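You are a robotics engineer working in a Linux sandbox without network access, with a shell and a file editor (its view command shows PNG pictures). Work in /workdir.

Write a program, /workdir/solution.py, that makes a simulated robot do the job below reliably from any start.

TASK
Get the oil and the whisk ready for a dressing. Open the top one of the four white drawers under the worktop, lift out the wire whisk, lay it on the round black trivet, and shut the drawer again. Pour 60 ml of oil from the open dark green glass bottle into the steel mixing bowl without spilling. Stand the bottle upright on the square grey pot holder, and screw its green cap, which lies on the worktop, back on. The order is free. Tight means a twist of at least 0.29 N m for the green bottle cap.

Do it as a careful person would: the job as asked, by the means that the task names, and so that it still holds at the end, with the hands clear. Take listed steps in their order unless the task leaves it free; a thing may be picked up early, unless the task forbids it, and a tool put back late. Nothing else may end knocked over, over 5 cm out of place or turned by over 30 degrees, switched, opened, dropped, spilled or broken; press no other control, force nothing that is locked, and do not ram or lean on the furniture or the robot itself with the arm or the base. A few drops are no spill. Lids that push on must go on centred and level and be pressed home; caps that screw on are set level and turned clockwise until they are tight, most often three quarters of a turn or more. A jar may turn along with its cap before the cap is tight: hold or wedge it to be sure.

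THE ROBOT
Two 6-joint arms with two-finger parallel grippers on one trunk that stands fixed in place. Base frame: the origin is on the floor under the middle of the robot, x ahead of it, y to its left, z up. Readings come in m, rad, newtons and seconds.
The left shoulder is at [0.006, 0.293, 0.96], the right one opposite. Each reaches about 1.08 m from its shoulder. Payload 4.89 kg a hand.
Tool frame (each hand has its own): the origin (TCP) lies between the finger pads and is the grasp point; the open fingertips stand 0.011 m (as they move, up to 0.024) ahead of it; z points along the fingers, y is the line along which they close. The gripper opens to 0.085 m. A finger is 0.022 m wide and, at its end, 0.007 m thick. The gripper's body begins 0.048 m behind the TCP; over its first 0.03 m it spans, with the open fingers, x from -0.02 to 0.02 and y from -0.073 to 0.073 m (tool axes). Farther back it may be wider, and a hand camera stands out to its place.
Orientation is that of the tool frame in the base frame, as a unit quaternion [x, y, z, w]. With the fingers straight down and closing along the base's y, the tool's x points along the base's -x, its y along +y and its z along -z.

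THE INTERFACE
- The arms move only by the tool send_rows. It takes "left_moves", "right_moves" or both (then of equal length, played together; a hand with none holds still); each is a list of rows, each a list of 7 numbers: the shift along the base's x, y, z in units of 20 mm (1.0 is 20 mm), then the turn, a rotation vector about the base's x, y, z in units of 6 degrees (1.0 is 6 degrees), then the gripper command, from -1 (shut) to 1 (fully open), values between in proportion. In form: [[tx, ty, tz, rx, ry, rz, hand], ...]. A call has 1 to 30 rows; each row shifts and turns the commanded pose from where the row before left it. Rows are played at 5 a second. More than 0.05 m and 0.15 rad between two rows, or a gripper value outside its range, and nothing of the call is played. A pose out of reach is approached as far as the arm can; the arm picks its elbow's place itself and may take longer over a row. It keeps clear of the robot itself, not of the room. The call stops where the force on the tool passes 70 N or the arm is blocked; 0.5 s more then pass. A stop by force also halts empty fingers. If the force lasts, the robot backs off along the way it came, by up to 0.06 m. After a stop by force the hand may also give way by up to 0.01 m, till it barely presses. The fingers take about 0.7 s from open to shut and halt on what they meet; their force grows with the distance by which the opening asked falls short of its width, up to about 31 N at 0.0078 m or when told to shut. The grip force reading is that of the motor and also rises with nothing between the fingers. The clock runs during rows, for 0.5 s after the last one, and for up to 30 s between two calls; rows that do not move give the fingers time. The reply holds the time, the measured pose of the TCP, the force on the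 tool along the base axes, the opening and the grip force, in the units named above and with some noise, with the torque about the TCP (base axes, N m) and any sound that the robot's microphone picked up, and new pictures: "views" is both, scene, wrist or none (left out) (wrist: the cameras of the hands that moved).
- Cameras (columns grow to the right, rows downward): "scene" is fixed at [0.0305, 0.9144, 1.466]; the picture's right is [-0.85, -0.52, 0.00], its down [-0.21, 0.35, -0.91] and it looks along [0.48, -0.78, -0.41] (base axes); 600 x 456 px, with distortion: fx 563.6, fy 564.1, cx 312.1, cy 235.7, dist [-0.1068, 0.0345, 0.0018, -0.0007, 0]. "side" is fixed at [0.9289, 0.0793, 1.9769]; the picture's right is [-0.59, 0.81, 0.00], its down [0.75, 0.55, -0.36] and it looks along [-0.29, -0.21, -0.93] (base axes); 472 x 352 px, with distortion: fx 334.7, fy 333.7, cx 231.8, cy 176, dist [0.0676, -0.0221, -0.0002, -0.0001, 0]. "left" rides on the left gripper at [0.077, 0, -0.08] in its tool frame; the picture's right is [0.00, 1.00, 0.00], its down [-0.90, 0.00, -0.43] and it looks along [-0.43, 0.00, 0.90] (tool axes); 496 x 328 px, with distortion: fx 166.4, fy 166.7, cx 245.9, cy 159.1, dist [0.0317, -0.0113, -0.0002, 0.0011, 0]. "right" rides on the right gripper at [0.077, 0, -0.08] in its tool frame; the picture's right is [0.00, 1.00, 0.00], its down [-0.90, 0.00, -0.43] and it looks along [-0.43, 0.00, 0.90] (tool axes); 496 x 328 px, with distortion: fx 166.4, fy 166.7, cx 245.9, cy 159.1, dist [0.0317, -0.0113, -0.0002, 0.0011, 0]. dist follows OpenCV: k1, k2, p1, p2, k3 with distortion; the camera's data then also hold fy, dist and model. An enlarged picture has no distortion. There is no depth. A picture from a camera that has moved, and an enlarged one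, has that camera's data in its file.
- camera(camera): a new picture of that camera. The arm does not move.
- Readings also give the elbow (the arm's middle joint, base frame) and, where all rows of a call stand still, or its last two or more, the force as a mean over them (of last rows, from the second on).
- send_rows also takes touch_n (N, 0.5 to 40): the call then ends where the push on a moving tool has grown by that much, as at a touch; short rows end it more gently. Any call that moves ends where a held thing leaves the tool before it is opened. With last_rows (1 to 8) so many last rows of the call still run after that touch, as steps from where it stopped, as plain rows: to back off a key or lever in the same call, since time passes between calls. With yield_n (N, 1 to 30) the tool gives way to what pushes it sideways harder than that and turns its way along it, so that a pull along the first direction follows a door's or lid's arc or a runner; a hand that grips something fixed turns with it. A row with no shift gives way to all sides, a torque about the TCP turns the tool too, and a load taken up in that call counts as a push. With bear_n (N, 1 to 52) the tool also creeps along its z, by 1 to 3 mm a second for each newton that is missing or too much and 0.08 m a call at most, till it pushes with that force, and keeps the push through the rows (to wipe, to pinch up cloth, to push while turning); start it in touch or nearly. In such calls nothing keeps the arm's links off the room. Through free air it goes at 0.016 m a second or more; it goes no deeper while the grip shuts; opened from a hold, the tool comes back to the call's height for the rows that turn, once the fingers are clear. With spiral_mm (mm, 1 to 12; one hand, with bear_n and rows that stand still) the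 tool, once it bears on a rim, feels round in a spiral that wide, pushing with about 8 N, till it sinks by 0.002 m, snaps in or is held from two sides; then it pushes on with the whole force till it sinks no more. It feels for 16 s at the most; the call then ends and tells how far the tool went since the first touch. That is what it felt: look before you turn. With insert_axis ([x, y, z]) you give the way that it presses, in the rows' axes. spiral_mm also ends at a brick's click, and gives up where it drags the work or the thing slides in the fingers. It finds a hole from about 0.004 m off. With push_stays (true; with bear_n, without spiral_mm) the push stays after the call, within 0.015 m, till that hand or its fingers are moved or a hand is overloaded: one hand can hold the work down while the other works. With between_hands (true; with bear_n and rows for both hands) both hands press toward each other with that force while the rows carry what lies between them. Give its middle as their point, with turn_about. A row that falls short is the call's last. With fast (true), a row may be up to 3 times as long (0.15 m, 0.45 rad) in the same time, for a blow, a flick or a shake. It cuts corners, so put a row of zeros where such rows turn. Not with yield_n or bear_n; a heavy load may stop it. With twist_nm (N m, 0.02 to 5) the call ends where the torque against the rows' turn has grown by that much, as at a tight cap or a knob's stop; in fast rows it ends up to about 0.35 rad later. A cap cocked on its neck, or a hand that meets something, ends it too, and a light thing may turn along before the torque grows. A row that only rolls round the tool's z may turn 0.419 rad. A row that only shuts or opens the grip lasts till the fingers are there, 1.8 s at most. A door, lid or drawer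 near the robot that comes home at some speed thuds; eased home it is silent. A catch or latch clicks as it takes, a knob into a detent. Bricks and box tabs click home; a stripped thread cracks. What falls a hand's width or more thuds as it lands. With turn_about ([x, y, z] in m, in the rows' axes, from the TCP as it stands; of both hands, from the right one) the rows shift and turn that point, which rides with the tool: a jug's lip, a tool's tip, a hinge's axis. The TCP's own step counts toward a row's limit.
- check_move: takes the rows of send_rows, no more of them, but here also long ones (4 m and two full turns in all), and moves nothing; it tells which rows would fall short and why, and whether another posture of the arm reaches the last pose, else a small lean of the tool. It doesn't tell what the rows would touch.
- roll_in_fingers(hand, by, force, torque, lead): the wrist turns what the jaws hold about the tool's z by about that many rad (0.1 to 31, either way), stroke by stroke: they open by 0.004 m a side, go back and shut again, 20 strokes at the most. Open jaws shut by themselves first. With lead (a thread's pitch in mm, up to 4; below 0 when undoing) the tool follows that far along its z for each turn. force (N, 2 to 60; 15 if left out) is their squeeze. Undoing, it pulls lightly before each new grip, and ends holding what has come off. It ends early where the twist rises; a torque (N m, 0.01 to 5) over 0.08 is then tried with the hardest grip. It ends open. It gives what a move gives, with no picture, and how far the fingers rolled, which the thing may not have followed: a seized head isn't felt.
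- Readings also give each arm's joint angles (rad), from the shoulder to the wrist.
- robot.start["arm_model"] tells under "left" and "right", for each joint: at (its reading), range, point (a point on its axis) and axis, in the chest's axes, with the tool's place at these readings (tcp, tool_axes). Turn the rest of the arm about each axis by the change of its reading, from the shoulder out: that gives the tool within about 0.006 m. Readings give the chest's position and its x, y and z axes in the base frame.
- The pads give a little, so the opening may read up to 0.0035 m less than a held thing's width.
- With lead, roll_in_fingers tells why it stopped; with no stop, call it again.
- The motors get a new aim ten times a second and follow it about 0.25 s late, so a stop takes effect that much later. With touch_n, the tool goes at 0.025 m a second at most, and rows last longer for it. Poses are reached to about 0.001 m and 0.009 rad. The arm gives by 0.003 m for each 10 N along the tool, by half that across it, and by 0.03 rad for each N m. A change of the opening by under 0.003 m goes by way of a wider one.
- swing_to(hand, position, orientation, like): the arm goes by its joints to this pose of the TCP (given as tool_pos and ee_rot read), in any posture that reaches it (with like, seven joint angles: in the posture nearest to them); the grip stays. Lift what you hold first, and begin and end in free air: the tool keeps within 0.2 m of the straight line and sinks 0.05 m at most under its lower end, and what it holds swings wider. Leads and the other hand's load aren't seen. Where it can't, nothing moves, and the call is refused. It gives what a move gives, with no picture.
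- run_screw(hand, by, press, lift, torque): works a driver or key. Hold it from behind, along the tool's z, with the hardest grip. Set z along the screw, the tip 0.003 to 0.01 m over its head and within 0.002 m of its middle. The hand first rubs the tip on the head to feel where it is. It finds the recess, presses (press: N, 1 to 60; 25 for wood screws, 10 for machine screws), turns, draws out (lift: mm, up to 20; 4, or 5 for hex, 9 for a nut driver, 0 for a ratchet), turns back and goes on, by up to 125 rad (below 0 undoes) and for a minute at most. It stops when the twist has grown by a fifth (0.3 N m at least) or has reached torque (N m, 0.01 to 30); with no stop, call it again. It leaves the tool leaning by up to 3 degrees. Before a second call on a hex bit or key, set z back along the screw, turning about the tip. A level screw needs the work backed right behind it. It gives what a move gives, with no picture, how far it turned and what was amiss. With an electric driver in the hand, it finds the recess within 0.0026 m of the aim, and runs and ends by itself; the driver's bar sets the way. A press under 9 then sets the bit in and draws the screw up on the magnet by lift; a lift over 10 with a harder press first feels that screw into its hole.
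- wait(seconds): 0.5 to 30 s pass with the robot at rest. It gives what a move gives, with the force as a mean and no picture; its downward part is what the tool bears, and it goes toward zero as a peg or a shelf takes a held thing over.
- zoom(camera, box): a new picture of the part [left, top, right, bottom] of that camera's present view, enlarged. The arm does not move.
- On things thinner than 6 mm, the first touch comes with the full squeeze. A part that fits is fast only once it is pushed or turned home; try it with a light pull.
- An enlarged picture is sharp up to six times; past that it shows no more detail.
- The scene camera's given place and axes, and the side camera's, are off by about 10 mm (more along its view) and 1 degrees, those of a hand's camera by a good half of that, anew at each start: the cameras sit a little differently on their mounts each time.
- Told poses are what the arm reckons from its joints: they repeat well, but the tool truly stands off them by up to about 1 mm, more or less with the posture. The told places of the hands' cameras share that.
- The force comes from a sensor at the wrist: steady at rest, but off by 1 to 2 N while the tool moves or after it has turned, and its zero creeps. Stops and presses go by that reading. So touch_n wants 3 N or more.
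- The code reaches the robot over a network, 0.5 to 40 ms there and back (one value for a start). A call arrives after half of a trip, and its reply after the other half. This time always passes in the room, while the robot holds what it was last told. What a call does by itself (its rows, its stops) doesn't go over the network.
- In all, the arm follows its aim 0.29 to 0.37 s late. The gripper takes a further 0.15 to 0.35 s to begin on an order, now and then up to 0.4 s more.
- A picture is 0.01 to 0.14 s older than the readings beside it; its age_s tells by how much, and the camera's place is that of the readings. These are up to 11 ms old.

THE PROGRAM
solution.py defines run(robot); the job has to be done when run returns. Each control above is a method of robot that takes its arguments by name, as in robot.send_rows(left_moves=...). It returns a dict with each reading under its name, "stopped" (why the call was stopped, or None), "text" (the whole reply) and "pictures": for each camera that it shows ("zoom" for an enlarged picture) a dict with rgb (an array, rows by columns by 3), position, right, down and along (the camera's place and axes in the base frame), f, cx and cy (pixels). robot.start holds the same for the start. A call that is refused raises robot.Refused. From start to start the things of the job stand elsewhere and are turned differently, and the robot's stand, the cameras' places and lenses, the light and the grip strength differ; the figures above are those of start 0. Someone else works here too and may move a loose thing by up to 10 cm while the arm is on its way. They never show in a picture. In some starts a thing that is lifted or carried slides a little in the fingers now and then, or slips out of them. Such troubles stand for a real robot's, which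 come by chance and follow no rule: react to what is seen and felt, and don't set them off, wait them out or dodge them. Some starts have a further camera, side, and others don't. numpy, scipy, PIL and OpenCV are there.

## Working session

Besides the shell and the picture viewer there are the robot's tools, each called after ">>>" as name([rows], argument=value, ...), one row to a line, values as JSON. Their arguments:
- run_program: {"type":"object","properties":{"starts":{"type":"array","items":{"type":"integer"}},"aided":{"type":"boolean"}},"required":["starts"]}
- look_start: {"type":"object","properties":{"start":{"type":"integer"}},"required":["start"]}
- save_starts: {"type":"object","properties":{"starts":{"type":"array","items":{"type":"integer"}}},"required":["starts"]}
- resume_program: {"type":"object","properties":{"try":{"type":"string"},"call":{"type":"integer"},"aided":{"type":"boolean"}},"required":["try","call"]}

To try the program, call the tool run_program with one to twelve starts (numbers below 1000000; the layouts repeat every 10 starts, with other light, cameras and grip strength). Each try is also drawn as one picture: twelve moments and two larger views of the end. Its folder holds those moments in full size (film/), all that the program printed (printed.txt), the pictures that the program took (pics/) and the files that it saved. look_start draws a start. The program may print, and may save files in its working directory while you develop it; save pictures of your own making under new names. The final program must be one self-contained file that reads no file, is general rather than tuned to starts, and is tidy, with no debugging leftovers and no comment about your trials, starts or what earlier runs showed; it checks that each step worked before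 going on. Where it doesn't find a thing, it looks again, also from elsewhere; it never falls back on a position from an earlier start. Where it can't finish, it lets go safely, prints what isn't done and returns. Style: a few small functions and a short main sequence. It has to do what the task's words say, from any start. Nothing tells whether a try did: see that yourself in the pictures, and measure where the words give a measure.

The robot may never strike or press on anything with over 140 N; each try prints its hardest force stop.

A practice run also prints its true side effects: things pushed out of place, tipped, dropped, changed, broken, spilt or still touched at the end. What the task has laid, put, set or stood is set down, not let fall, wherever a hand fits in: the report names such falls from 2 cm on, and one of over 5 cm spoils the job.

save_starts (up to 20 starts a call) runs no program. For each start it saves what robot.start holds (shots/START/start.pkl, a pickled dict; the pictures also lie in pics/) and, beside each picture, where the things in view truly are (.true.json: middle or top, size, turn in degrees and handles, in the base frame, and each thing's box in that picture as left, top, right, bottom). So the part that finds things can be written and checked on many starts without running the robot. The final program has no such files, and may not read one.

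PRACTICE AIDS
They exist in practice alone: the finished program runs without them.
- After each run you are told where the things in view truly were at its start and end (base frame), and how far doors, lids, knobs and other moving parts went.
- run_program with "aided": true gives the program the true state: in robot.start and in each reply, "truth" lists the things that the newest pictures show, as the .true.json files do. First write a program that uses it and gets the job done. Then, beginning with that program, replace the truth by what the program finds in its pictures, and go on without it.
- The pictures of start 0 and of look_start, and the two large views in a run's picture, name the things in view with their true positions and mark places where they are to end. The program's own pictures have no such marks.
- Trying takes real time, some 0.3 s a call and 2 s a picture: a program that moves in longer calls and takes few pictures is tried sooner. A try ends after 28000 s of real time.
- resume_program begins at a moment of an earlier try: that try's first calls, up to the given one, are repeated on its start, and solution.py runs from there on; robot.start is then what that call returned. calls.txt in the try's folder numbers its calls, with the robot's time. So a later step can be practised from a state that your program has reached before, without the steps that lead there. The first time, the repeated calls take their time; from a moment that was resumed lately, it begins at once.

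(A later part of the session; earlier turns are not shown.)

View /workdir/tmp/a.png

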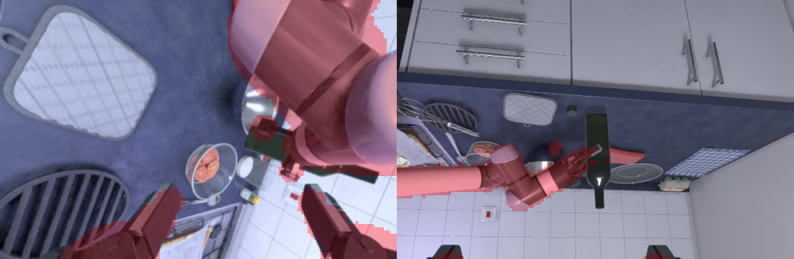

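```bash
cd /workdir/dev && ls -la && cat mk && wc -l *.py && cat kin.py motion.py view.py fit.py
```

```text
total 212
drwxr-xr-x 3 agent agent  4096 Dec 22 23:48 .
drwxr-xr-x 8 agent agent  4096 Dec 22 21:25 ..
-rw-r--r-- 1 agent agent 10074 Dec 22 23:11 arm.py
-rw-r--r-- 1 agent agent  3426 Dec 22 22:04 bottle0.py
-rw-r--r-- 1 agent agent  5515 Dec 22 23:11 cap.py
-rw-r--r-- 1 agent agent  5776 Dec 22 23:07 cell.py
-rw-r--r-- 1 agent agent  2073 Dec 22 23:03 counter.py
-rw-r--r-- 1 agent agent  1329 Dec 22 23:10 d1.py
-rw-r--r-- 1 agent agent   691 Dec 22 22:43 d2.py
-rw-r--r-- 1 agent agent   650 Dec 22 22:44 d3.py
-rw-r--r-- 1 agent agent  1451 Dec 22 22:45 dbg.py
-rw-r--r-- 1 agent agent  9610 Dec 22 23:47 drawer.py
-rw-r--r-- 1 agent agent  1015 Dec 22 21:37 drawer0.py
-rw-r--r-- 1 agent agent  1757 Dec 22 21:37 e2.py
-rw-r--r-- 1 agent agent  1681 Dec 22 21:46 e3.py
-rw-r--r-- 1 agent agent  3018 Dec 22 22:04 e4.py
-rw-r--r-- 1 agent agent  1110 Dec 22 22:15 e6.py
-rw-r--r-- 1 agent agent   702 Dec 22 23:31 errs.py
-rw-r--r-- 1 agent agent  5129 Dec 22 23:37 fit.py
-rw-r--r-- 1 agent agent  3543 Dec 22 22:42 kin.py
-rwxr-xr-x 1 agent agent   231 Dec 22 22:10 lg
-rw-r--r-- 1 agent agent  5694 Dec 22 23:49 lib.py
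-rw-r--r-- 1 agent agent   468 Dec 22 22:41 main0.py
-rwxr-xr-x 1 agent agent   116 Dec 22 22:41 mk
-rw-r--r-- 1 agent agent   957 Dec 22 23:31 mkdata.py
-rw-r--r-- 1 agent agent   889 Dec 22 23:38 mkw.py
-rw-r--r-- 1 agent agent  1898 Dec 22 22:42 mock.py
-rw-r--r-- 1 agent agent  2910 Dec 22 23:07 mock2.py
-rwxr-xr-x 1 agent agent   198 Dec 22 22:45 mocks
-rw-r--r-- 1 agent agent  4331 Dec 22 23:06 motion.py
-rw-r--r-- 1 agent agent  1216 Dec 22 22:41 mount.py
-rw-r--r-- 1 agent agent  8161 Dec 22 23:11 oil.py
drwxr-xr-x 2 agent agent  4096 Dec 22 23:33 old
-rw-r--r-- 1 agent agent    72 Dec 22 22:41 parts.txt
-rwxr-xr-x 1 agent agent   507 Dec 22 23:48 pl
-rwxr-xr-x 1 agent agent   238 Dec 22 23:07 plans
-rw-r--r-- 1 agent agent    67 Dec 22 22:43 stubs.py
-rw-r--r-- 1 agent agent  1723 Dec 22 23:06 survey.py
-rw-r--r-- 1 agent agent  1607 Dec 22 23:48 t.py
-rw-r--r-- 1 agent agent  2126 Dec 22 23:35 t2.py
-rw-r--r-- 1 agent agent  7102 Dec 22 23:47 things.py
-rw-r--r-- 1 agent agent  3300 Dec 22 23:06 view.py
#!/bin/bash
cd /workdir/dev; cat $(for p in $(cat parts.txt) dbg ${@:-main0}; do echo $p.py; done) > ../solution.py
   190 arm.py
    55 bottle0.py
   106 cap.py
   107 cell.py
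    41 counter.py
    20 d1.py
    12 d2.py
    12 d3.py
    30 dbg.py
   184 drawer.py
    19 drawer0.py
    32 e2.py
    29 e3.py
    49 e4.py
    16 e6.py
    17 errs.py
    87 fit.py
    92 kin.py
   103 lib.py
    14 main0.py
    14 mkdata.py
    14 mkw.py
    31 mock.py
    60 mock2.py
    93 motion.py
    21 mount.py
   160 oil.py
     1 stubs.py
    42 survey.py
    21 t.py
    32 t2.py
   115 things.py
    72 view.py
  1891 total
from functools import partial
from itertools import islice, product

import cv2
import numpy as np
from numpy.linalg import inv, norm
from scipy import ndimage
from scipy.spatial.distance import cdist
from scipy.spatial.transform import Rotation

UP = np.array([0.0, 0.0, 1.0])
SHOULDER = np.array([0.06, -0.42, 0.96])
UPPER, FORE, SIDE, WRIST, TOOL = 0.425, 0.392, 0.134, 0.100, 0.242
Q_MIN = np.array([-2.9, -1.6, 0.2, 0.45, 0.25, -3.0])
Q_MAX = np.array([2.9, 1.9, 2.6, 4.0, 2.47, 3.0])


def unit(v):
    return np.asarray(v, float) / norm(v, axis=-1, keepdims=True)


def heading(angle):
    return np.array([np.cos(angle), np.sin(angle), 0.0])


def turn(axis, angle):
    return Rotation.from_rotvec(np.asarray(axis, float) * angle).as_matrix()


def pose(position, rotation=np.eye(3)):
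    T = np.eye(4)
    T[:3, :3], T[:3, 3] = rotation, position
    return T


def yaw_of(T):
    return np.arctan2(T[1, 0], T[0, 0])


def tool_pose(position, azimuth, pitch):
    """The fingers point along the azimuth, pitched below the level, and close level; the camera is underneath."""
    z = heading(azimuth) * np.cos(pitch) - UP * np.sin(pitch)
    y = heading(azimuth + np.pi / 2)
    return pose(position, np.column_stack([np.cross(y, z), y, z]))


def mirrored(hand, T):
    M = np.diag([1.0, -1.0 if hand == "left" else 1.0, 1.0, 1.0])
    return M @ T @ M


def leeway(q):
    """How far postures are from a joint's end and from folding the hand into the upper arm."""
    return np.minimum(np.minimum(q - Q_MIN, Q_MAX - q).min(1), 1.1 - q[:, 2] + q[:, 3])


def ik(hand, poses):
    T = mirrored(hand, np.asarray(poses).reshape(-1, 4, 4))
    x, z = T[:, :3, 0], T[:, :3, 2]
    W = T[:, :3, 3] - TOOL * z - SHOULDER
    with np.errstate(invalid="ignore"):
        q1 = np.arctan2(W[:, 1], W[:, 0]) - np.arcsin(SIDE / np.hypot(W[:, 0], W[:, 1]))
        out = np.column_stack([np.cos(q1), np.sin(q1), 0 * q1])
        q5 = np.arccos(np.sum(z * np.cross(UP, out), 1))
        bend = np.arctan2(-np.sum(z * out, 1), -z[:, 2])
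        w = np.cos(bend)[:, None] * out - np.sin(bend)[:, None] * UP
        q6 = np.arctan2(np.sum(x * np.cross(w, z), 1), -np.sum(x * w, 1))
        r, h = np.sum((W - WRIST * w) * out, 1), (W - WRIST * w)[:, 2]
        q3 = np.arccos((r * r + h * h - UPPER ** 2 - FORE ** 2) / (2 * UPPER * FORE))
        q2 = np.arctan2(r, h) - np.arctan2(FORE * np.sin(q3), UPPER + FORE * np.cos(q3))
    q = np.column_stack([q1, q2, q3, q2 + q3 - bend, q5, q6])
    q[~(leeway(q) >= 0)] = np.nan
    return q


def fk(hand, q):
    """Tool poses, and the points along the arm from the shoulder to the wrist."""
    q1, q2, q3, q4, q5, q6 = np.atleast_2d(q).T[:, :, None]
    out = np.hstack([np.cos(q1), np.sin(q1), 0 * q1])
    side = np.cross(UP, out)
    leaning = lambda a: np.sin(a) * out + np.cos(a) * UP
    elbow = SHOULDER + UPPER * leaning(q2)
    wrist = elbow + FORE * leaning(q2 + q3)
    w = leaning(q2 + q3 - q4 + np.pi / 2)
    z = side * np.cos(q5) - leaning(q2 + q3 - q4) * np.sin(q5)
    x = np.cross(w, z) * np.sin(q6) - w * np.cos(q6)
    knuckle = wrist + SIDE * side + WRIST * w
    T = np.tile(np.eye(4), (len(out), 1, 1))
    T[:, :3] = np.stack([x, np.cross(z, x), z, knuckle + TOOL * z], 2)
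    links = np.stack([SHOULDER + 0.14 * side, elbow + 0.14 * side, elbow, wrist, wrist - 0.02 * side, wrist + SIDE * side,
                      wrist + SIDE * side - 0.02 * w, knuckle, knuckle - 0.02 * z, knuckle + 0.14 * z], 1)
    return mirrored(hand, T), links * [1, -1 if hand == "left" else 1, 1]


class Trouble(Exception):
    """A step cannot be finished."""


def moved(T, shift):
    return pose(T[:3, 3] + shift, T[:3, :3])


def turned(T, point, axis, angle):
    R = turn(axis, angle)
    return pose(point + R @ (T[:3, 3] - point), R @ T[:3, :3])


def backed(T, distance):
    return moved(T, -distance * T[:3, 2])


def line(*poses, step=0.01):
    """Poses along straight legs through the given ones."""
    path = [poses[0]]
    for A, B in zip(poses, poses[1:]):
        shift, spin = difference(A, B)
        n = int(max(norm(shift) / step, norm(spin) / (3 * step))) + 1
        path += [pose(A[:3, 3] + k / n * shift, turn(spin, k / n) @ A[:3, :3]) for k in range(1, n + 1)]


def difference(A, B):
    return B[:3, 3] - A[:3, 3], Rotation.from_matrix(B[:3, :3] @ A[:3, :3].T).as_rotvec()


def block(frame, low, high, radius=0.0):
    """An obstacle: a box in a frame, its upright edges rounded off."""
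    low, high = np.array(low, float), np.array(high, float)
    return frame @ pose((low + high) / 2), (high - low) / 2 - [radius, radius, 0], radius


def column(foot, radius, height):
    return block(pose(foot), [-radius, -radius, 0], [radius, radius, height], radius)


def distance_to(obstacle, points):
    frame, half, radius = obstacle
    d = np.abs((points - frame[:3, 3]) @ frame[:3, :3]) - half
    level = norm(np.maximum(d[..., :2], 0), axis=-1) + np.minimum(d[..., :2].max(-1), 0) - radius
    return np.hypot(np.maximum(level, 0), np.maximum(d[..., 2], 0)) + np.minimum(np.maximum(level, d[..., 2]), 0)


OPEN = 0.085
NO_LOAD = np.zeros((0, 4))
CAMERA = np.array([0.077, 0.0, -0.08])
LINKS = [(0, 1, 8, 0.06), (1, 2, 3, 0.062), (2, 3, 9, 0.045), (4, 5, 4, 0.048), (6, 7, 3, 0.048), (8, 9, 5, 0.045)]


def hand_balls(opening):
    """Balls (x, y, z, radius) that cover the camera, the palm and the fingers."""
    half, ahead = opening / 2, 0.013 * (1 - (opening / OPEN) ** 2)
    finger = [(0.036 + 0.35 * half, -0.065, 0.024), (0.016 + 0.9 * half, ahead - 0.036, 0.018), (half + 0.005, ahead - 0.014, 0.011), (half + 0.003, ahead + 0.002, 0.009)]
    return np.array([[0.085, 0, -0.092, 0.026], [0, 0, -0.08, 0.034]] + [[0, side * y, z, r] for side in (-1, 1) for y, z, r in finger])


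def paced(path, speed):
    """Poses along a path, one for each row, that gather speed and lose it gently."""
    steps = np.array([np.concatenate(difference(A, B)) for A, B in zip(path, path[1:])])
    along = np.concatenate([[0], np.cumsum(np.maximum(norm(steps[:, :3], axis=1), norm(steps[:, 3:], axis=1) / 3) + 1e-9)])
    count = int(along[-1] / (0.2 * speed)) + 2
    pace = np.minimum(np.minimum(np.arange(1, count + 1), np.arange(count, 0, -1)), 2)
    stops = [path[0]]
    for s in np.interp(np.cumsum(pace) / pace.sum() * along[-1], along, np.arange(len(path))):
        k = min(int(s), len(steps) - 1)
        stops.append(pose(path[k][:3, 3] + (s - k) * steps[k, :3], turn(steps[k, 3:], s - k) @ path[k][:3, :3]))
    return stops


def joint_path(hand, start, end, rng, spread):
    """Tool poses from one posture to another, by a random detour."""
    vias = np.linspace(start, end, 4)[1:3] + spread ** 0.5 * (rng.normal(size=6) + 0.5 * rng.normal(size=(2, 6))) * [0.6, 0.5, 0.5, 0.5, 0.3, 0]
    corners = np.vstack([start, np.clip(vias, Q_MIN + 0.01, Q_MAX - 0.01), end])
    return fk(hand, np.vstack([np.linspace(a, b, int(np.abs(b - a).max() / 0.04) + 2) for a, b in zip(corners, corners[1:])]))[0]


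def upright_path(hand, start, goal, rng, spread):
    """Tool poses round the shoulder to the goal, by a random detour, turning about the vertical only."""
    base = mirrored(hand, pose(SHOULDER))[:3, 3]
    a, b = (np.array([np.hypot(x, y), np.arctan2(y, x), z]) for x, y, z in (start[:3, 3] - base, goal[:3, 3] - base))
    spin = Rotation.from_matrix(turn(UP, a[1] - b[1]) @ goal[:3, :3] @ start[:3, :3].T).as_rotvec()
    if norm(spin) > 1.5 and rng.random() < spread:
        spin -= 2 * np.pi * unit(spin)
    bulge = spread ** 0.5 * np.array([0.2 * rng.normal(), 0.2 * rng.normal(), 0.3 * rng.random()])
    stops = ((s, *(a + s * (b - a) + np.sin(np.pi * s) * bulge)) for s in np.linspace(0, 1, 40))
    return np.array([pose(base + r * heading(angle) + z * UP, turn(UP, angle - a[1]) @ turn(spin, s) @ start[:3, :3]) for s, r, angle, z in stops])


MOUNT = pose(CAMERA, turn([0, -1, 0], np.radians(25.5)) @ turn(UP, np.pi / 2))


class View:
    """A hand camera's picture with its model; the mount is the camera's pose in the tool frame."""

    def __init__(self, picture, mount=MOUNT):
        self.rgb = np.array(picture["rgb"], np.float32)
        axes = Rotation.from_matrix(np.column_stack([picture[k] for k in ("right", "down", "along")])).as_matrix()
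        self.frame = pose(picture["position"], axes) @ inv(MOUNT) @ mount
        self.focal = np.array([picture["f"], picture.get("fy", picture["f"])])
        self.middle = np.array([picture["cx"], picture["cy"]]) - 0.5
        self.dist = np.array(picture.get("dist", np.zeros(5)), float)

    @property
    def eye(self):
        return self.frame[:3, 3]

    @property
    def light(self):
        return np.log(self.rgb.mean(2) + 10)

    def pixels(self, points):
        local = (np.asarray(points) - self.eye) @ self.frame[:3, :3]
        x, y = np.moveaxis(local[..., :2] / np.maximum(local[..., 2:], 1e-3), -1, 0)
        k1, k2, p1, p2, k3 = self.dist
        r2 = np.minimum(x * x + y * y, 3.5)
        gain = 1 + r2 * (k1 + r2 * (k2 + r2 * k3)) + np.clip(2 * (p1 * y + p2 * x), -0.1, 0.1)
        return np.stack([x * gain + p2 * r2, y * gain + p1 * r2], -1) * self.focal + self.middle

    def shows(self, points):
        return np.isfinite(self.sample(points, self.rgb[..., 0]))

    def blank(self, centres, radii, depth):
        """Take these balls, as far as they are nearer than the depth, out of the picture."""
        rows, columns = np.mgrid[1.5:self.rgb.shape[0]:4, 1.5:self.rgb.shape[1]:4]
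        hidden = behind(self.eye, self.eye + depth * self.rays(np.dstack([columns, rows])), centres, radii)
        self.rgb[cv2.resize(np.uint8(hidden.reshape(rows.shape)), self.rgb.shape[1::-1]) > 0] = np.nan

    def rays(self, pixels):
        flat = ((np.asarray(pixels, float) - self.middle) / self.focal).reshape(-1, 1, 2)
        flat = cv2.undistortPoints(flat, np.eye(3), self.dist)[:, 0]
        return unit(np.column_stack([flat, np.ones(len(flat))])) @ self.frame[:3, :3].T

    def sample(self, points, image=None):
        """The picture's values at points in the room; NaN outside it."""
        at = self.pixels(points)
        image = self.rgb if image is None else image
        planes = [ndimage.map_coordinates(p, [at[..., 1], at[..., 0]], order=1, cval=np.nan) for p in np.moveaxis(np.atleast_3d(image), 2, 0)]
        return np.stack(planes, -1) if image.ndim == 3 else planes[0]


def grid(origin, first, second, step):
    """Points on a plane: each of the two directions comes as (vector, from, to)."""
    a, b = (np.arange(low, high + 1e-9, step)[:, None] * np.asarray(vector, float) for vector, low, high in (first, second))
    return np.asarray(origin) + a[:, None] + b[None]


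def blur(image, sigma):
    return cv2.GaussianBlur(np.asarray(image, np.float32), (0, 0), sigma)


def placed(T, points):
    return np.asarray(points) @ T[:3, :3].T + T[:3, 3]


def behind(eye, points, centres, radii):
    """Which of the points the balls hide from the eye."""
    along = np.clip(unit(points - eye) @ (centres - eye).T, 0, norm(points - eye, axis=1)[:, None])
    return np.any(np.sum((centres - eye) ** 2, 1) - along ** 2 < radii ** 2, 1)


def outline(view, parts):
    """Points along the silhouette of convex parts, as weights of their corners, with its normals in the picture.

    A part of two corners is a single edge, with the outside on its left.
    """
    flat = view.pixels(np.vstack(parts))
    ends = np.cumsum([len(part) for part in parts])
    weights, normals, owners, hulls = [], [], [], []
    for k, end in enumerate(ends):
        first = end - len(parts[k])
        hull = first + cv2.convexHull(flat[first:end].astype(np.float32), returnPoints=False)[:, 0]
        a, b = (hull, np.roll(hull, -1)) if end - first > 2 else np.array([[first], [first + 1]])
        along = np.concatenate([[0], np.cumsum(norm(flat[b] - flat[a], axis=1))])
        count = int(np.clip(along[-1] / 2, 4, 300))
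        share, side = np.modf(np.interp((np.arange(count) + 0.3) / count * along[-1], along, np.arange(len(along))))
        side, out = side.astype(int), unit((flat[b] - flat[a] + 1e-9) @ [[0, -1], [1, 0]])
        weights.append((1 - share)[:, None] * np.eye(ends[-1])[a[side]] + share[:, None] * np.eye(ends[-1])[b[side]])
        normals.append(out[side])
        owners += [k] * count
        hulls.append((out, np.sum(out * flat[a], 1)))
    weights, normals = np.vstack(weights), np.vstack(normals)
    free = np.ones(len(weights), bool)
    for k, (out, offsets) in enumerate(hulls):
        if len(out) > 2:
            free &= (np.array(owners) == k) | ((weights @ flat @ out.T - offsets).max(1) > 1)
    return weights[free], normals[free]


def edges_across(view, pixels, normals, reach):
    """How far along each normal the clearest edge lies, and how clear it is."""
    steps = np.arange(-reach - 2, reach + 2.1, 0.25)
    at = (pixels[:, None] + steps[:, None] * normals[:, None]).astype(np.float32)
    profiles = cv2.remap(view.rgb, at, None, cv2.INTER_LINEAR, borderValue=[np.nan] * 3)
    inside = np.isfinite(profiles).all((1, 2))
    profiles = np.nan_to_num(profiles) * inside[:, None, None]
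    slopes = ndimage.gaussian_filter(profiles / np.sqrt(profiles.mean(1, keepdims=True) + 10), (1.2, 3, 0), order=(0, 1, 0), mode="nearest")
    slopes = 4 * norm(slopes, axis=2)
    peaks = (slopes >= np.roll(slopes, 1, 1)) & (slopes >= np.roll(slopes, -1, 1)) & (np.abs(steps) <= reach)
    best = (slopes * peaks * np.exp(-0.5 * (steps / (reach + 2)) ** 2)).argmax(1)
    before, peak, after = (slopes[np.arange(len(best)), best + k] * (best > 0) for k in (-1, 0, 1))
    return steps[best] + 0.125 * (after - before) / (2 * peak - before - after + 1e-9), np.clip(peak / 0.6 - 0.3, 0, 1)


def traced(view, shape, values, doubt):
    """The visible silhouette: its pixels, its normals and how the pixels shift with each value."""
    parts = shape(values)
    weights, normals = outline(view, parts)
    seen = view.shows(weights @ np.vstack(parts))
    pixels, *others = (view.pixels(weights[seen] @ np.vstack(shape(values + 0.01 * step))) for step in [0, *np.diag(doubt)])
    return pixels, normals[seen], 100 * np.stack(others - pixels, -1)


def search(views, marks, shape, values, doubt):
    """The values, within about twice the doubt, for which the marks fall off most across the silhouette, and by how much."""
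    rng = np.random.default_rng(0)
    for spread in (2, 0.7, 0.2):
        tries, falls = rng.uniform(-spread, spread, (1200, len(values))), [np.zeros((1200, 1))]
        for view, mark in zip(views, marks):
            pixels, normals, shifts = traced(view, shape, np.array(values), doubt)
            if len(pixels):
                width = 1 + 0.05 * spread * norm(shifts) / len(pixels) ** 0.5
                slopes = np.dstack(np.gradient(blur(np.nan_to_num(mark), width))[::-1])
                slopes = cv2.remap(slopes, (pixels + np.moveaxis(shifts @ tries.T, 2, 0)).astype(np.float32), None, cv2.INTER_LINEAR)
                falls.append(np.tanh(-5 * width * np.einsum("tni,ni->tn", slopes, normals)))
        scores = np.hstack(falls).mean(1)
        values = values + doubt * tries[scores.argmax()]
    return values, scores.max()


def fit(views, shape, start, doubt):
    """The values for which the shape's silhouette lies on the pictures' edges, and the share of it that does."""
    start, doubt = np.array(start, float), np.array(doubt, float)
    values = start
    for reach in (3, 3, 2, 2):
        traces = [traced(view, shape, values, doubt) for view in views]
        slopes = np.vstack([np.einsum("ni,nij->nj", normals, shifts) for _, normals, shifts in traces])
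        if len(slopes) < 12:
            return values, 0.0
        offsets, clarity = np.hstack([edges_across(view, *trace[:2], reach) for view, trace in zip(views, traces) if len(trace[0])])
        step = np.zeros(len(values))
        for scale in (reach / 2, reach / 4, reach / 4):
            trust = clarity / (scale + (offsets - slopes @ step) ** 2 / scale) ** 2
            step = np.linalg.solve(slopes.T * trust @ slopes + np.eye(len(step)), slopes.T @ (trust * offsets) - (values - start) / doubt)
        values = values + doubt * step
    return values, np.mean(clarity * (np.abs(offsets - slopes @ step) < 1.2))
```

```bash
cd /workdir/dev && cat mount.py counter.py things.py
```

```text
GRIPPER_EDGES = np.reshape([[10.1, 43.53, 8.23, 10.32, 48.54, 8.03], [-5, 43, 10.83, 5, 43, 10.83],
                            [-11.29, 42.98, -24, -11.43, 43.05, 3], [6.99, 56.28, -12.02, 6.94, 56.35, -22.02],
                            [7.13, 61.5, -31.9, 7.11, 65.52, -33.33], [11.95, 73.93, -45.15, 11.82, 72.4, -58.38],
                            [10.08, 10.31, -49.1, 10.06, 14.81, -49.1]], (-1, 2, 3)) / 1000


def find_mount(whole, halves):
    """Where the camera truly sits on the hand, from the outline of the open gripper, and how well that fits."""
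    mount = lambda x: MOUNT @ pose(x[:3], turn(x[3:], 1))

    def gripper(x):
        seems = whole.frame @ inv(mount(x))
        return [placed(seems, edge[::side] * [1, side, 1]) for side in (-1, 1) for edge in GRIPPER_EDGES]

    shifted = lambda shift: gripper([*shift, 0, 0, 0])
    shift, _ = max((search([whole], [-whole.light], shifted, [0, 0, z], [0.007, 0.007, 0.003]) for z in np.linspace(-0.016, 0.016, 5)), key=lambda f: f[1])
    x, _ = search(halves, [-half.light for half in halves], gripper, [*shift, 0, 0, 0], [0.0004] * 3 + [0.005] * 3)
    x, share = fit(halves, gripper, x, [0.004] * 3 + [0.02] * 3)
    return mount(x), share


WORKTOP, HANDLE = 0.87, 0.762


def standing(x, y, yaw=0.0, z=WORKTOP):
    return pose([x, y, z], turn(UP, yaw))


def ring(radius, z, square=0.0, count=32):
    """A level circle, or a square of that half side more with the circle for its corners."""
    angles = (np.arange(count) + 0.5) * 2 * np.pi / count
    around = np.column_stack([np.cos(angles), np.sin(angles), 0 * angles])
    return radius * around + square * np.sign(around) + z * UP


def worktop_grid(F):
    return placed(F, grid(WORKTOP * UP, ([1, 0, 0], 0.02, 0.7), ([0, 1, 0], -0.25, 1.0), 0.01))


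def front_shape(x):
    """The worktop's edge and the joint beside the drawers."""
    faces = [product([0.0135], [-0.25, 0.7], [0.834, 0.8675]), product([0.03], [0.244, 0.251], [0.3, 0.8])]
    return [placed(standing(*x, z=0), list(face)) for face in faces]


def find_front(view):
    """The frame of the cupboards' front, under the middle of the drawers' handles, and how clearly it shows."""
    light = view.light
    depths, lengths, azimuths = np.arange(0.25, 1.1, 0.006), np.arange(-1.2, 1.2, 0.01), np.radians(np.arange(-90, 91, 1.5))
    scores = []
    for azimuth in azimuths:
        edge = depths[:, None, None] * heading(azimuth) + lengths[::3, None] * heading(azimuth + np.pi / 2) + 0.83 * UP
        under, below, over = (view.sample(edge + z * UP, light) for z in (-0.025, -0.14, 0.02))
        scores.append(np.nansum(np.clip(np.minimum(under, below) - over, -0.1, 0.8), 1) * (depths > view.eye @ heading(azimuth) + 0.1))
    i, j = np.unravel_index(np.argmax(scores), np.shape(scores))
    feet = (depths[j] - 0.012) * heading(azimuths[i]) + lengths[:, None] * heading(azimuths[i] + np.pi / 2)
    strips = np.array([view.sample(feet[:, None] + (HANDLE - 0.135 * k + np.linspace(-0.04, 0.04, 21))[:, None] * UP, light) for k in range(4)])
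    barred = np.nan_to_num(np.clip(strips.std(2), 0, 0.1), nan=0.03).mean(0)
    foot = feet[np.convolve(barred, np.repeat([-1, 1, 1, -1], 10)[1:], "same").argmax()]
    return np.array([*foot[:2], azimuths[i]]), np.max(scores) * 0.03 / 0.8


def tints(view, F):
    """Lightness, redness and blueness, each against those of the bare blue worktop, whose sheen changes smoothly across the picture."""
    logs = np.log(blur(view.rgb, 0.7) + 8) @ np.array([[1, 1, 1], [3, -3, 0], [0, -3, 3]]).T / 3
    y, x = np.indices(logs.shape[:2]) / len(logs) - 0.6
    terms = np.dstack([x ** 0, x, y, x * x, x * y, y * y])
    samples = view.sample(worktop_grid(F)[:40], np.dstack([logs, terms]))
    values, A = np.hsplit(samples[np.isfinite(samples[..., 0])], [3])
    if len(values) < 50:
        return logs * np.nan
    bare = np.median(values[values[:, 2] >= np.median(values[:, 2])], 0)
    for _ in range(4):
        trust = np.exp(-0.5 * np.sum(((values - bare) / [0.25, 0.06, 0.1]) ** 2, 1)) + 1e-9
        sheen = np.linalg.solve(A.T * trust @ A + 3e-4 * trust.sum() * np.diag([0, 1, 1, 1, 1, 1]), A.T * trust @ values)
        bare = A @ sheen
    return logs - np.clip(terms @ sheen, *np.percentile(bare[trust >= trust.max() / 2], [3, 97], axis=0))


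def solid(*rings):
    return np.vstack([ring(*r) for r in rings])


def disc(width):
    return cv2.getStructuringElement(cv2.MORPH_ELLIPSE, [int(width / 2) * 2 + 1] * 2)


class Thing:
    """A kind of thing on the worktop: its convex parts, its tint, how far off its edge that tint is sure, and the turn that leaves it the same."""

    def __init__(self, name, parts, tint, spread, margin, symmetry=1):
        self.name, self.parts, self.tint, self.spread, self.margin = name, parts, tint, spread, margin
        self.corners, self.symmetry = np.vstack(parts), np.radians(symmetry)

    def columns(self, place):
        return [column(place[:3, 3], norm(part[:, :2], axis=1).max(), part[:, 2].max()) for part in self.parts]

    def marks(self, view, F, feet):
        """How much each pixel has the thing's tint, with gaps a finger wide filled in."""
        marks = np.exp(-0.5 * np.sum(((tints(view, F) - self.tint) / self.spread) ** 2, 2))
        return cv2.morphologyEx(np.nan_to_num(marks), cv2.MORPH_CLOSE, disc(0.018 * view.focal[0] / norm(feet.mean((0, 1)) - view.eye))) + 0 * marks

    def likeness(self, views, marks, feet):
        """For a grid of places, by how much the marks would fall off across its silhouette."""
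        falls = []
        for view, mark in zip(views, marks):
            weights, normals = outline(view, [feet.mean((0, 1)) + part for part in self.parts])
            some = np.linspace(0, len(weights) - 1, 60).astype(int)
            edge, out = feet[..., None, :] + weights[some] @ self.corners, self.margin * normals[some] @ view.frame[:3, :2].T
            falls.append(view.sample(edge - out, mark) - view.sample(edge + out, mark))
        falls = np.concatenate(falls, 2)
        return np.nansum(falls, 2) / np.maximum(np.isfinite(falls).sum(2), 0.7 * falls.shape[2])

    def guesses(self, views, F):
        """The three likeliest places on the whole worktop."""
        feet = worktop_grid(F)
        scores = self.likeness(views, [self.marks(view, F, feet) for view in views], feet)
        peaks = (scores == ndimage.maximum_filter(scores, 17)) & (scores > max(0.1, 0.45 * scores.max()))
        return [pose(foot) for foot in feet[peaks][np.argsort(-scores[peaks])[:3]]]

    def find(self, views, F, feet):
        """How well it shows near one of a grid of places, and its pose there."""
        marks = [self.marks(view, F, feet) for view in views]
        scores = self.likeness(views, marks, feet) * np.all(placed(inv(F), feet)[..., :2] > [0.02, -0.25], 2)
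        x, y, z = feet.reshape(-1, 3)[scores.argmax()]
        shape = lambda values: [placed(standing(*values, z), part) for part in self.parts]
        starts = [search(views, marks, shape, [x, y, yaw], [0.01, 0.01, 0.07]) for yaw in np.arange(0, self.symmetry, 0.27)]
        fits = [fit(views, shape, start, [0.004, 0.004, 0.1]) for start, _ in sorted(starts, key=lambda start: -start[1])[:3]]
        values, share = max(fits, key=lambda f: f[1])
        log(self.name, len(views), round(scores.max(), 2), round(share, 2), values, round(max(s[1] for s in starts), 2))
        return scores.max() * share, standing(*values, z)


BOTTLE_HEIGHT, HOLDER_HEIGHT, TRIVET_HEIGHT = 0.292, 0.0105, 0.018
BODY = solid((0.015, 0.002, 0.0192), (0.015, 0.2007, 0.0192), (0.0254, 0.2085, 0.0072), (0.0157, 0.229))
BOTTLE = Thing("bottle", [BODY, solid((0.0138, 0.229), (0.0135, 0.2918))], (-0.72, -0.04, -0.4), (0.35, 0.1, 0.17), 0.009, 90)
CAP = Thing("cap", [solid((0.0163, 0), (0.0163, 0.0217))], (0, -0.22, -0.4), (0.5, 0.12, 0.18), 0.007)
BOWL = Thing("bowl", [solid((0.11, 0.1035), (0.11, 0.105))], (0.6, 0.07, -0.28), (0.4, 0.08, 0.12), 0.01)
HOLDER = Thing("pot holder", [ring(0.031, 0.012, (0.048, 0.041, 0))], (0.8, 0.05, -0.23), (0.25, 0.06, 0.11), 0.018, 180)
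TRIVET = Thing("trivet", [solid((0.0896, 0.012), (0.0896, 0.018))], (-0.3, 0.05, -0.13), (0.22, 0.04, 0.09), 0.012)

FINE = 0.002
WHISK_PROFILE = np.array([[-0.135, 0.01], [-0.02, 0.01], [-0.018, 0.006], [0.06, 0.023], [0.098, 0.028], [0.125, 0.022], [0.143, 0.008]])


def whisk_axis(x):
    """Points along the whisk as it lies on a level; its own x runs from its middle towards the wires."""
    return np.multiply.outer(x, [1, 0, 0.07]) + 0.0195 * UP


def whisk_marks(view, F, floor):
    """How much each point of a floor looks like the whisk: light on the worktop, dark and finely lined in the white drawer."""
    points = floor + 0.02 * UP
    light = view.sample(points, blur(view.light, 0.6))
    seen = np.isfinite(light)
    if floor[0, 0, 2] >= WORKTOP:
        marks = np.clip(view.sample(points, cv2.dilate(tints(view, F) @ [4, 0, -2], disc(3))) - 0.7, 0, 1)
    else:
        light = light[tuple(ndimage.distance_transform_edt(~seen, return_distances=False, return_indices=True))]
        lined = view.sample(points, blur(np.abs(blur(view.light, 0.7) - blur(view.light, 1.6)), 0.8))
        marks = np.clip([cv2.morphologyEx(light, cv2.MORPH_BLACKHAT, disc(17)) / 0.15 - 0.3, (lined - 2 * np.nanmedian(lined)) / 0.02], 0, 1).mean(0)
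    marks = cv2.morphologyEx(cv2.morphologyEx(np.nan_to_num(marks), cv2.MORPH_CLOSE, disc(8)), cv2.MORPH_OPEN, disc(8))
    return seen * (marks - 0.3)


def find_whisk(view, F, floor):
    """How well the whisk shows on a floor, given as a fine grid, and its pose."""
    marks, offsets, found = whisk_marks(view, F, floor), grid(np.zeros(3), (F[:3, 0], -0.17, 0.17), (F[:3, 1], -0.17, 0.17), FINE), []
    for yaw in np.radians(range(0, 360, 2)):
        inside = np.abs(offsets @ heading(yaw + np.pi / 2)) < np.interp(offsets @ heading(yaw), *WHISK_PROFILE.T, left=-1, right=-1)
        around = cv2.dilate(np.uint8(inside), disc(16)) - inside
        scores = cv2.filter2D(marks, -1, inside / inside.sum() - around / around.sum(), borderType=cv2.BORDER_CONSTANT)
        found.append((scores.max(), pose(floor.reshape(-1, 3)[scores.argmax()], turn(UP, yaw))))
    log("whisk", *max(found, key=lambda f: f[0])[:1], max(found, key=lambda f: f[0])[1][:3, 3], np.degrees(yaw_of(max(found, key=lambda f: f[0])[1])))
    return max(found, key=lambda f: f[0])
```

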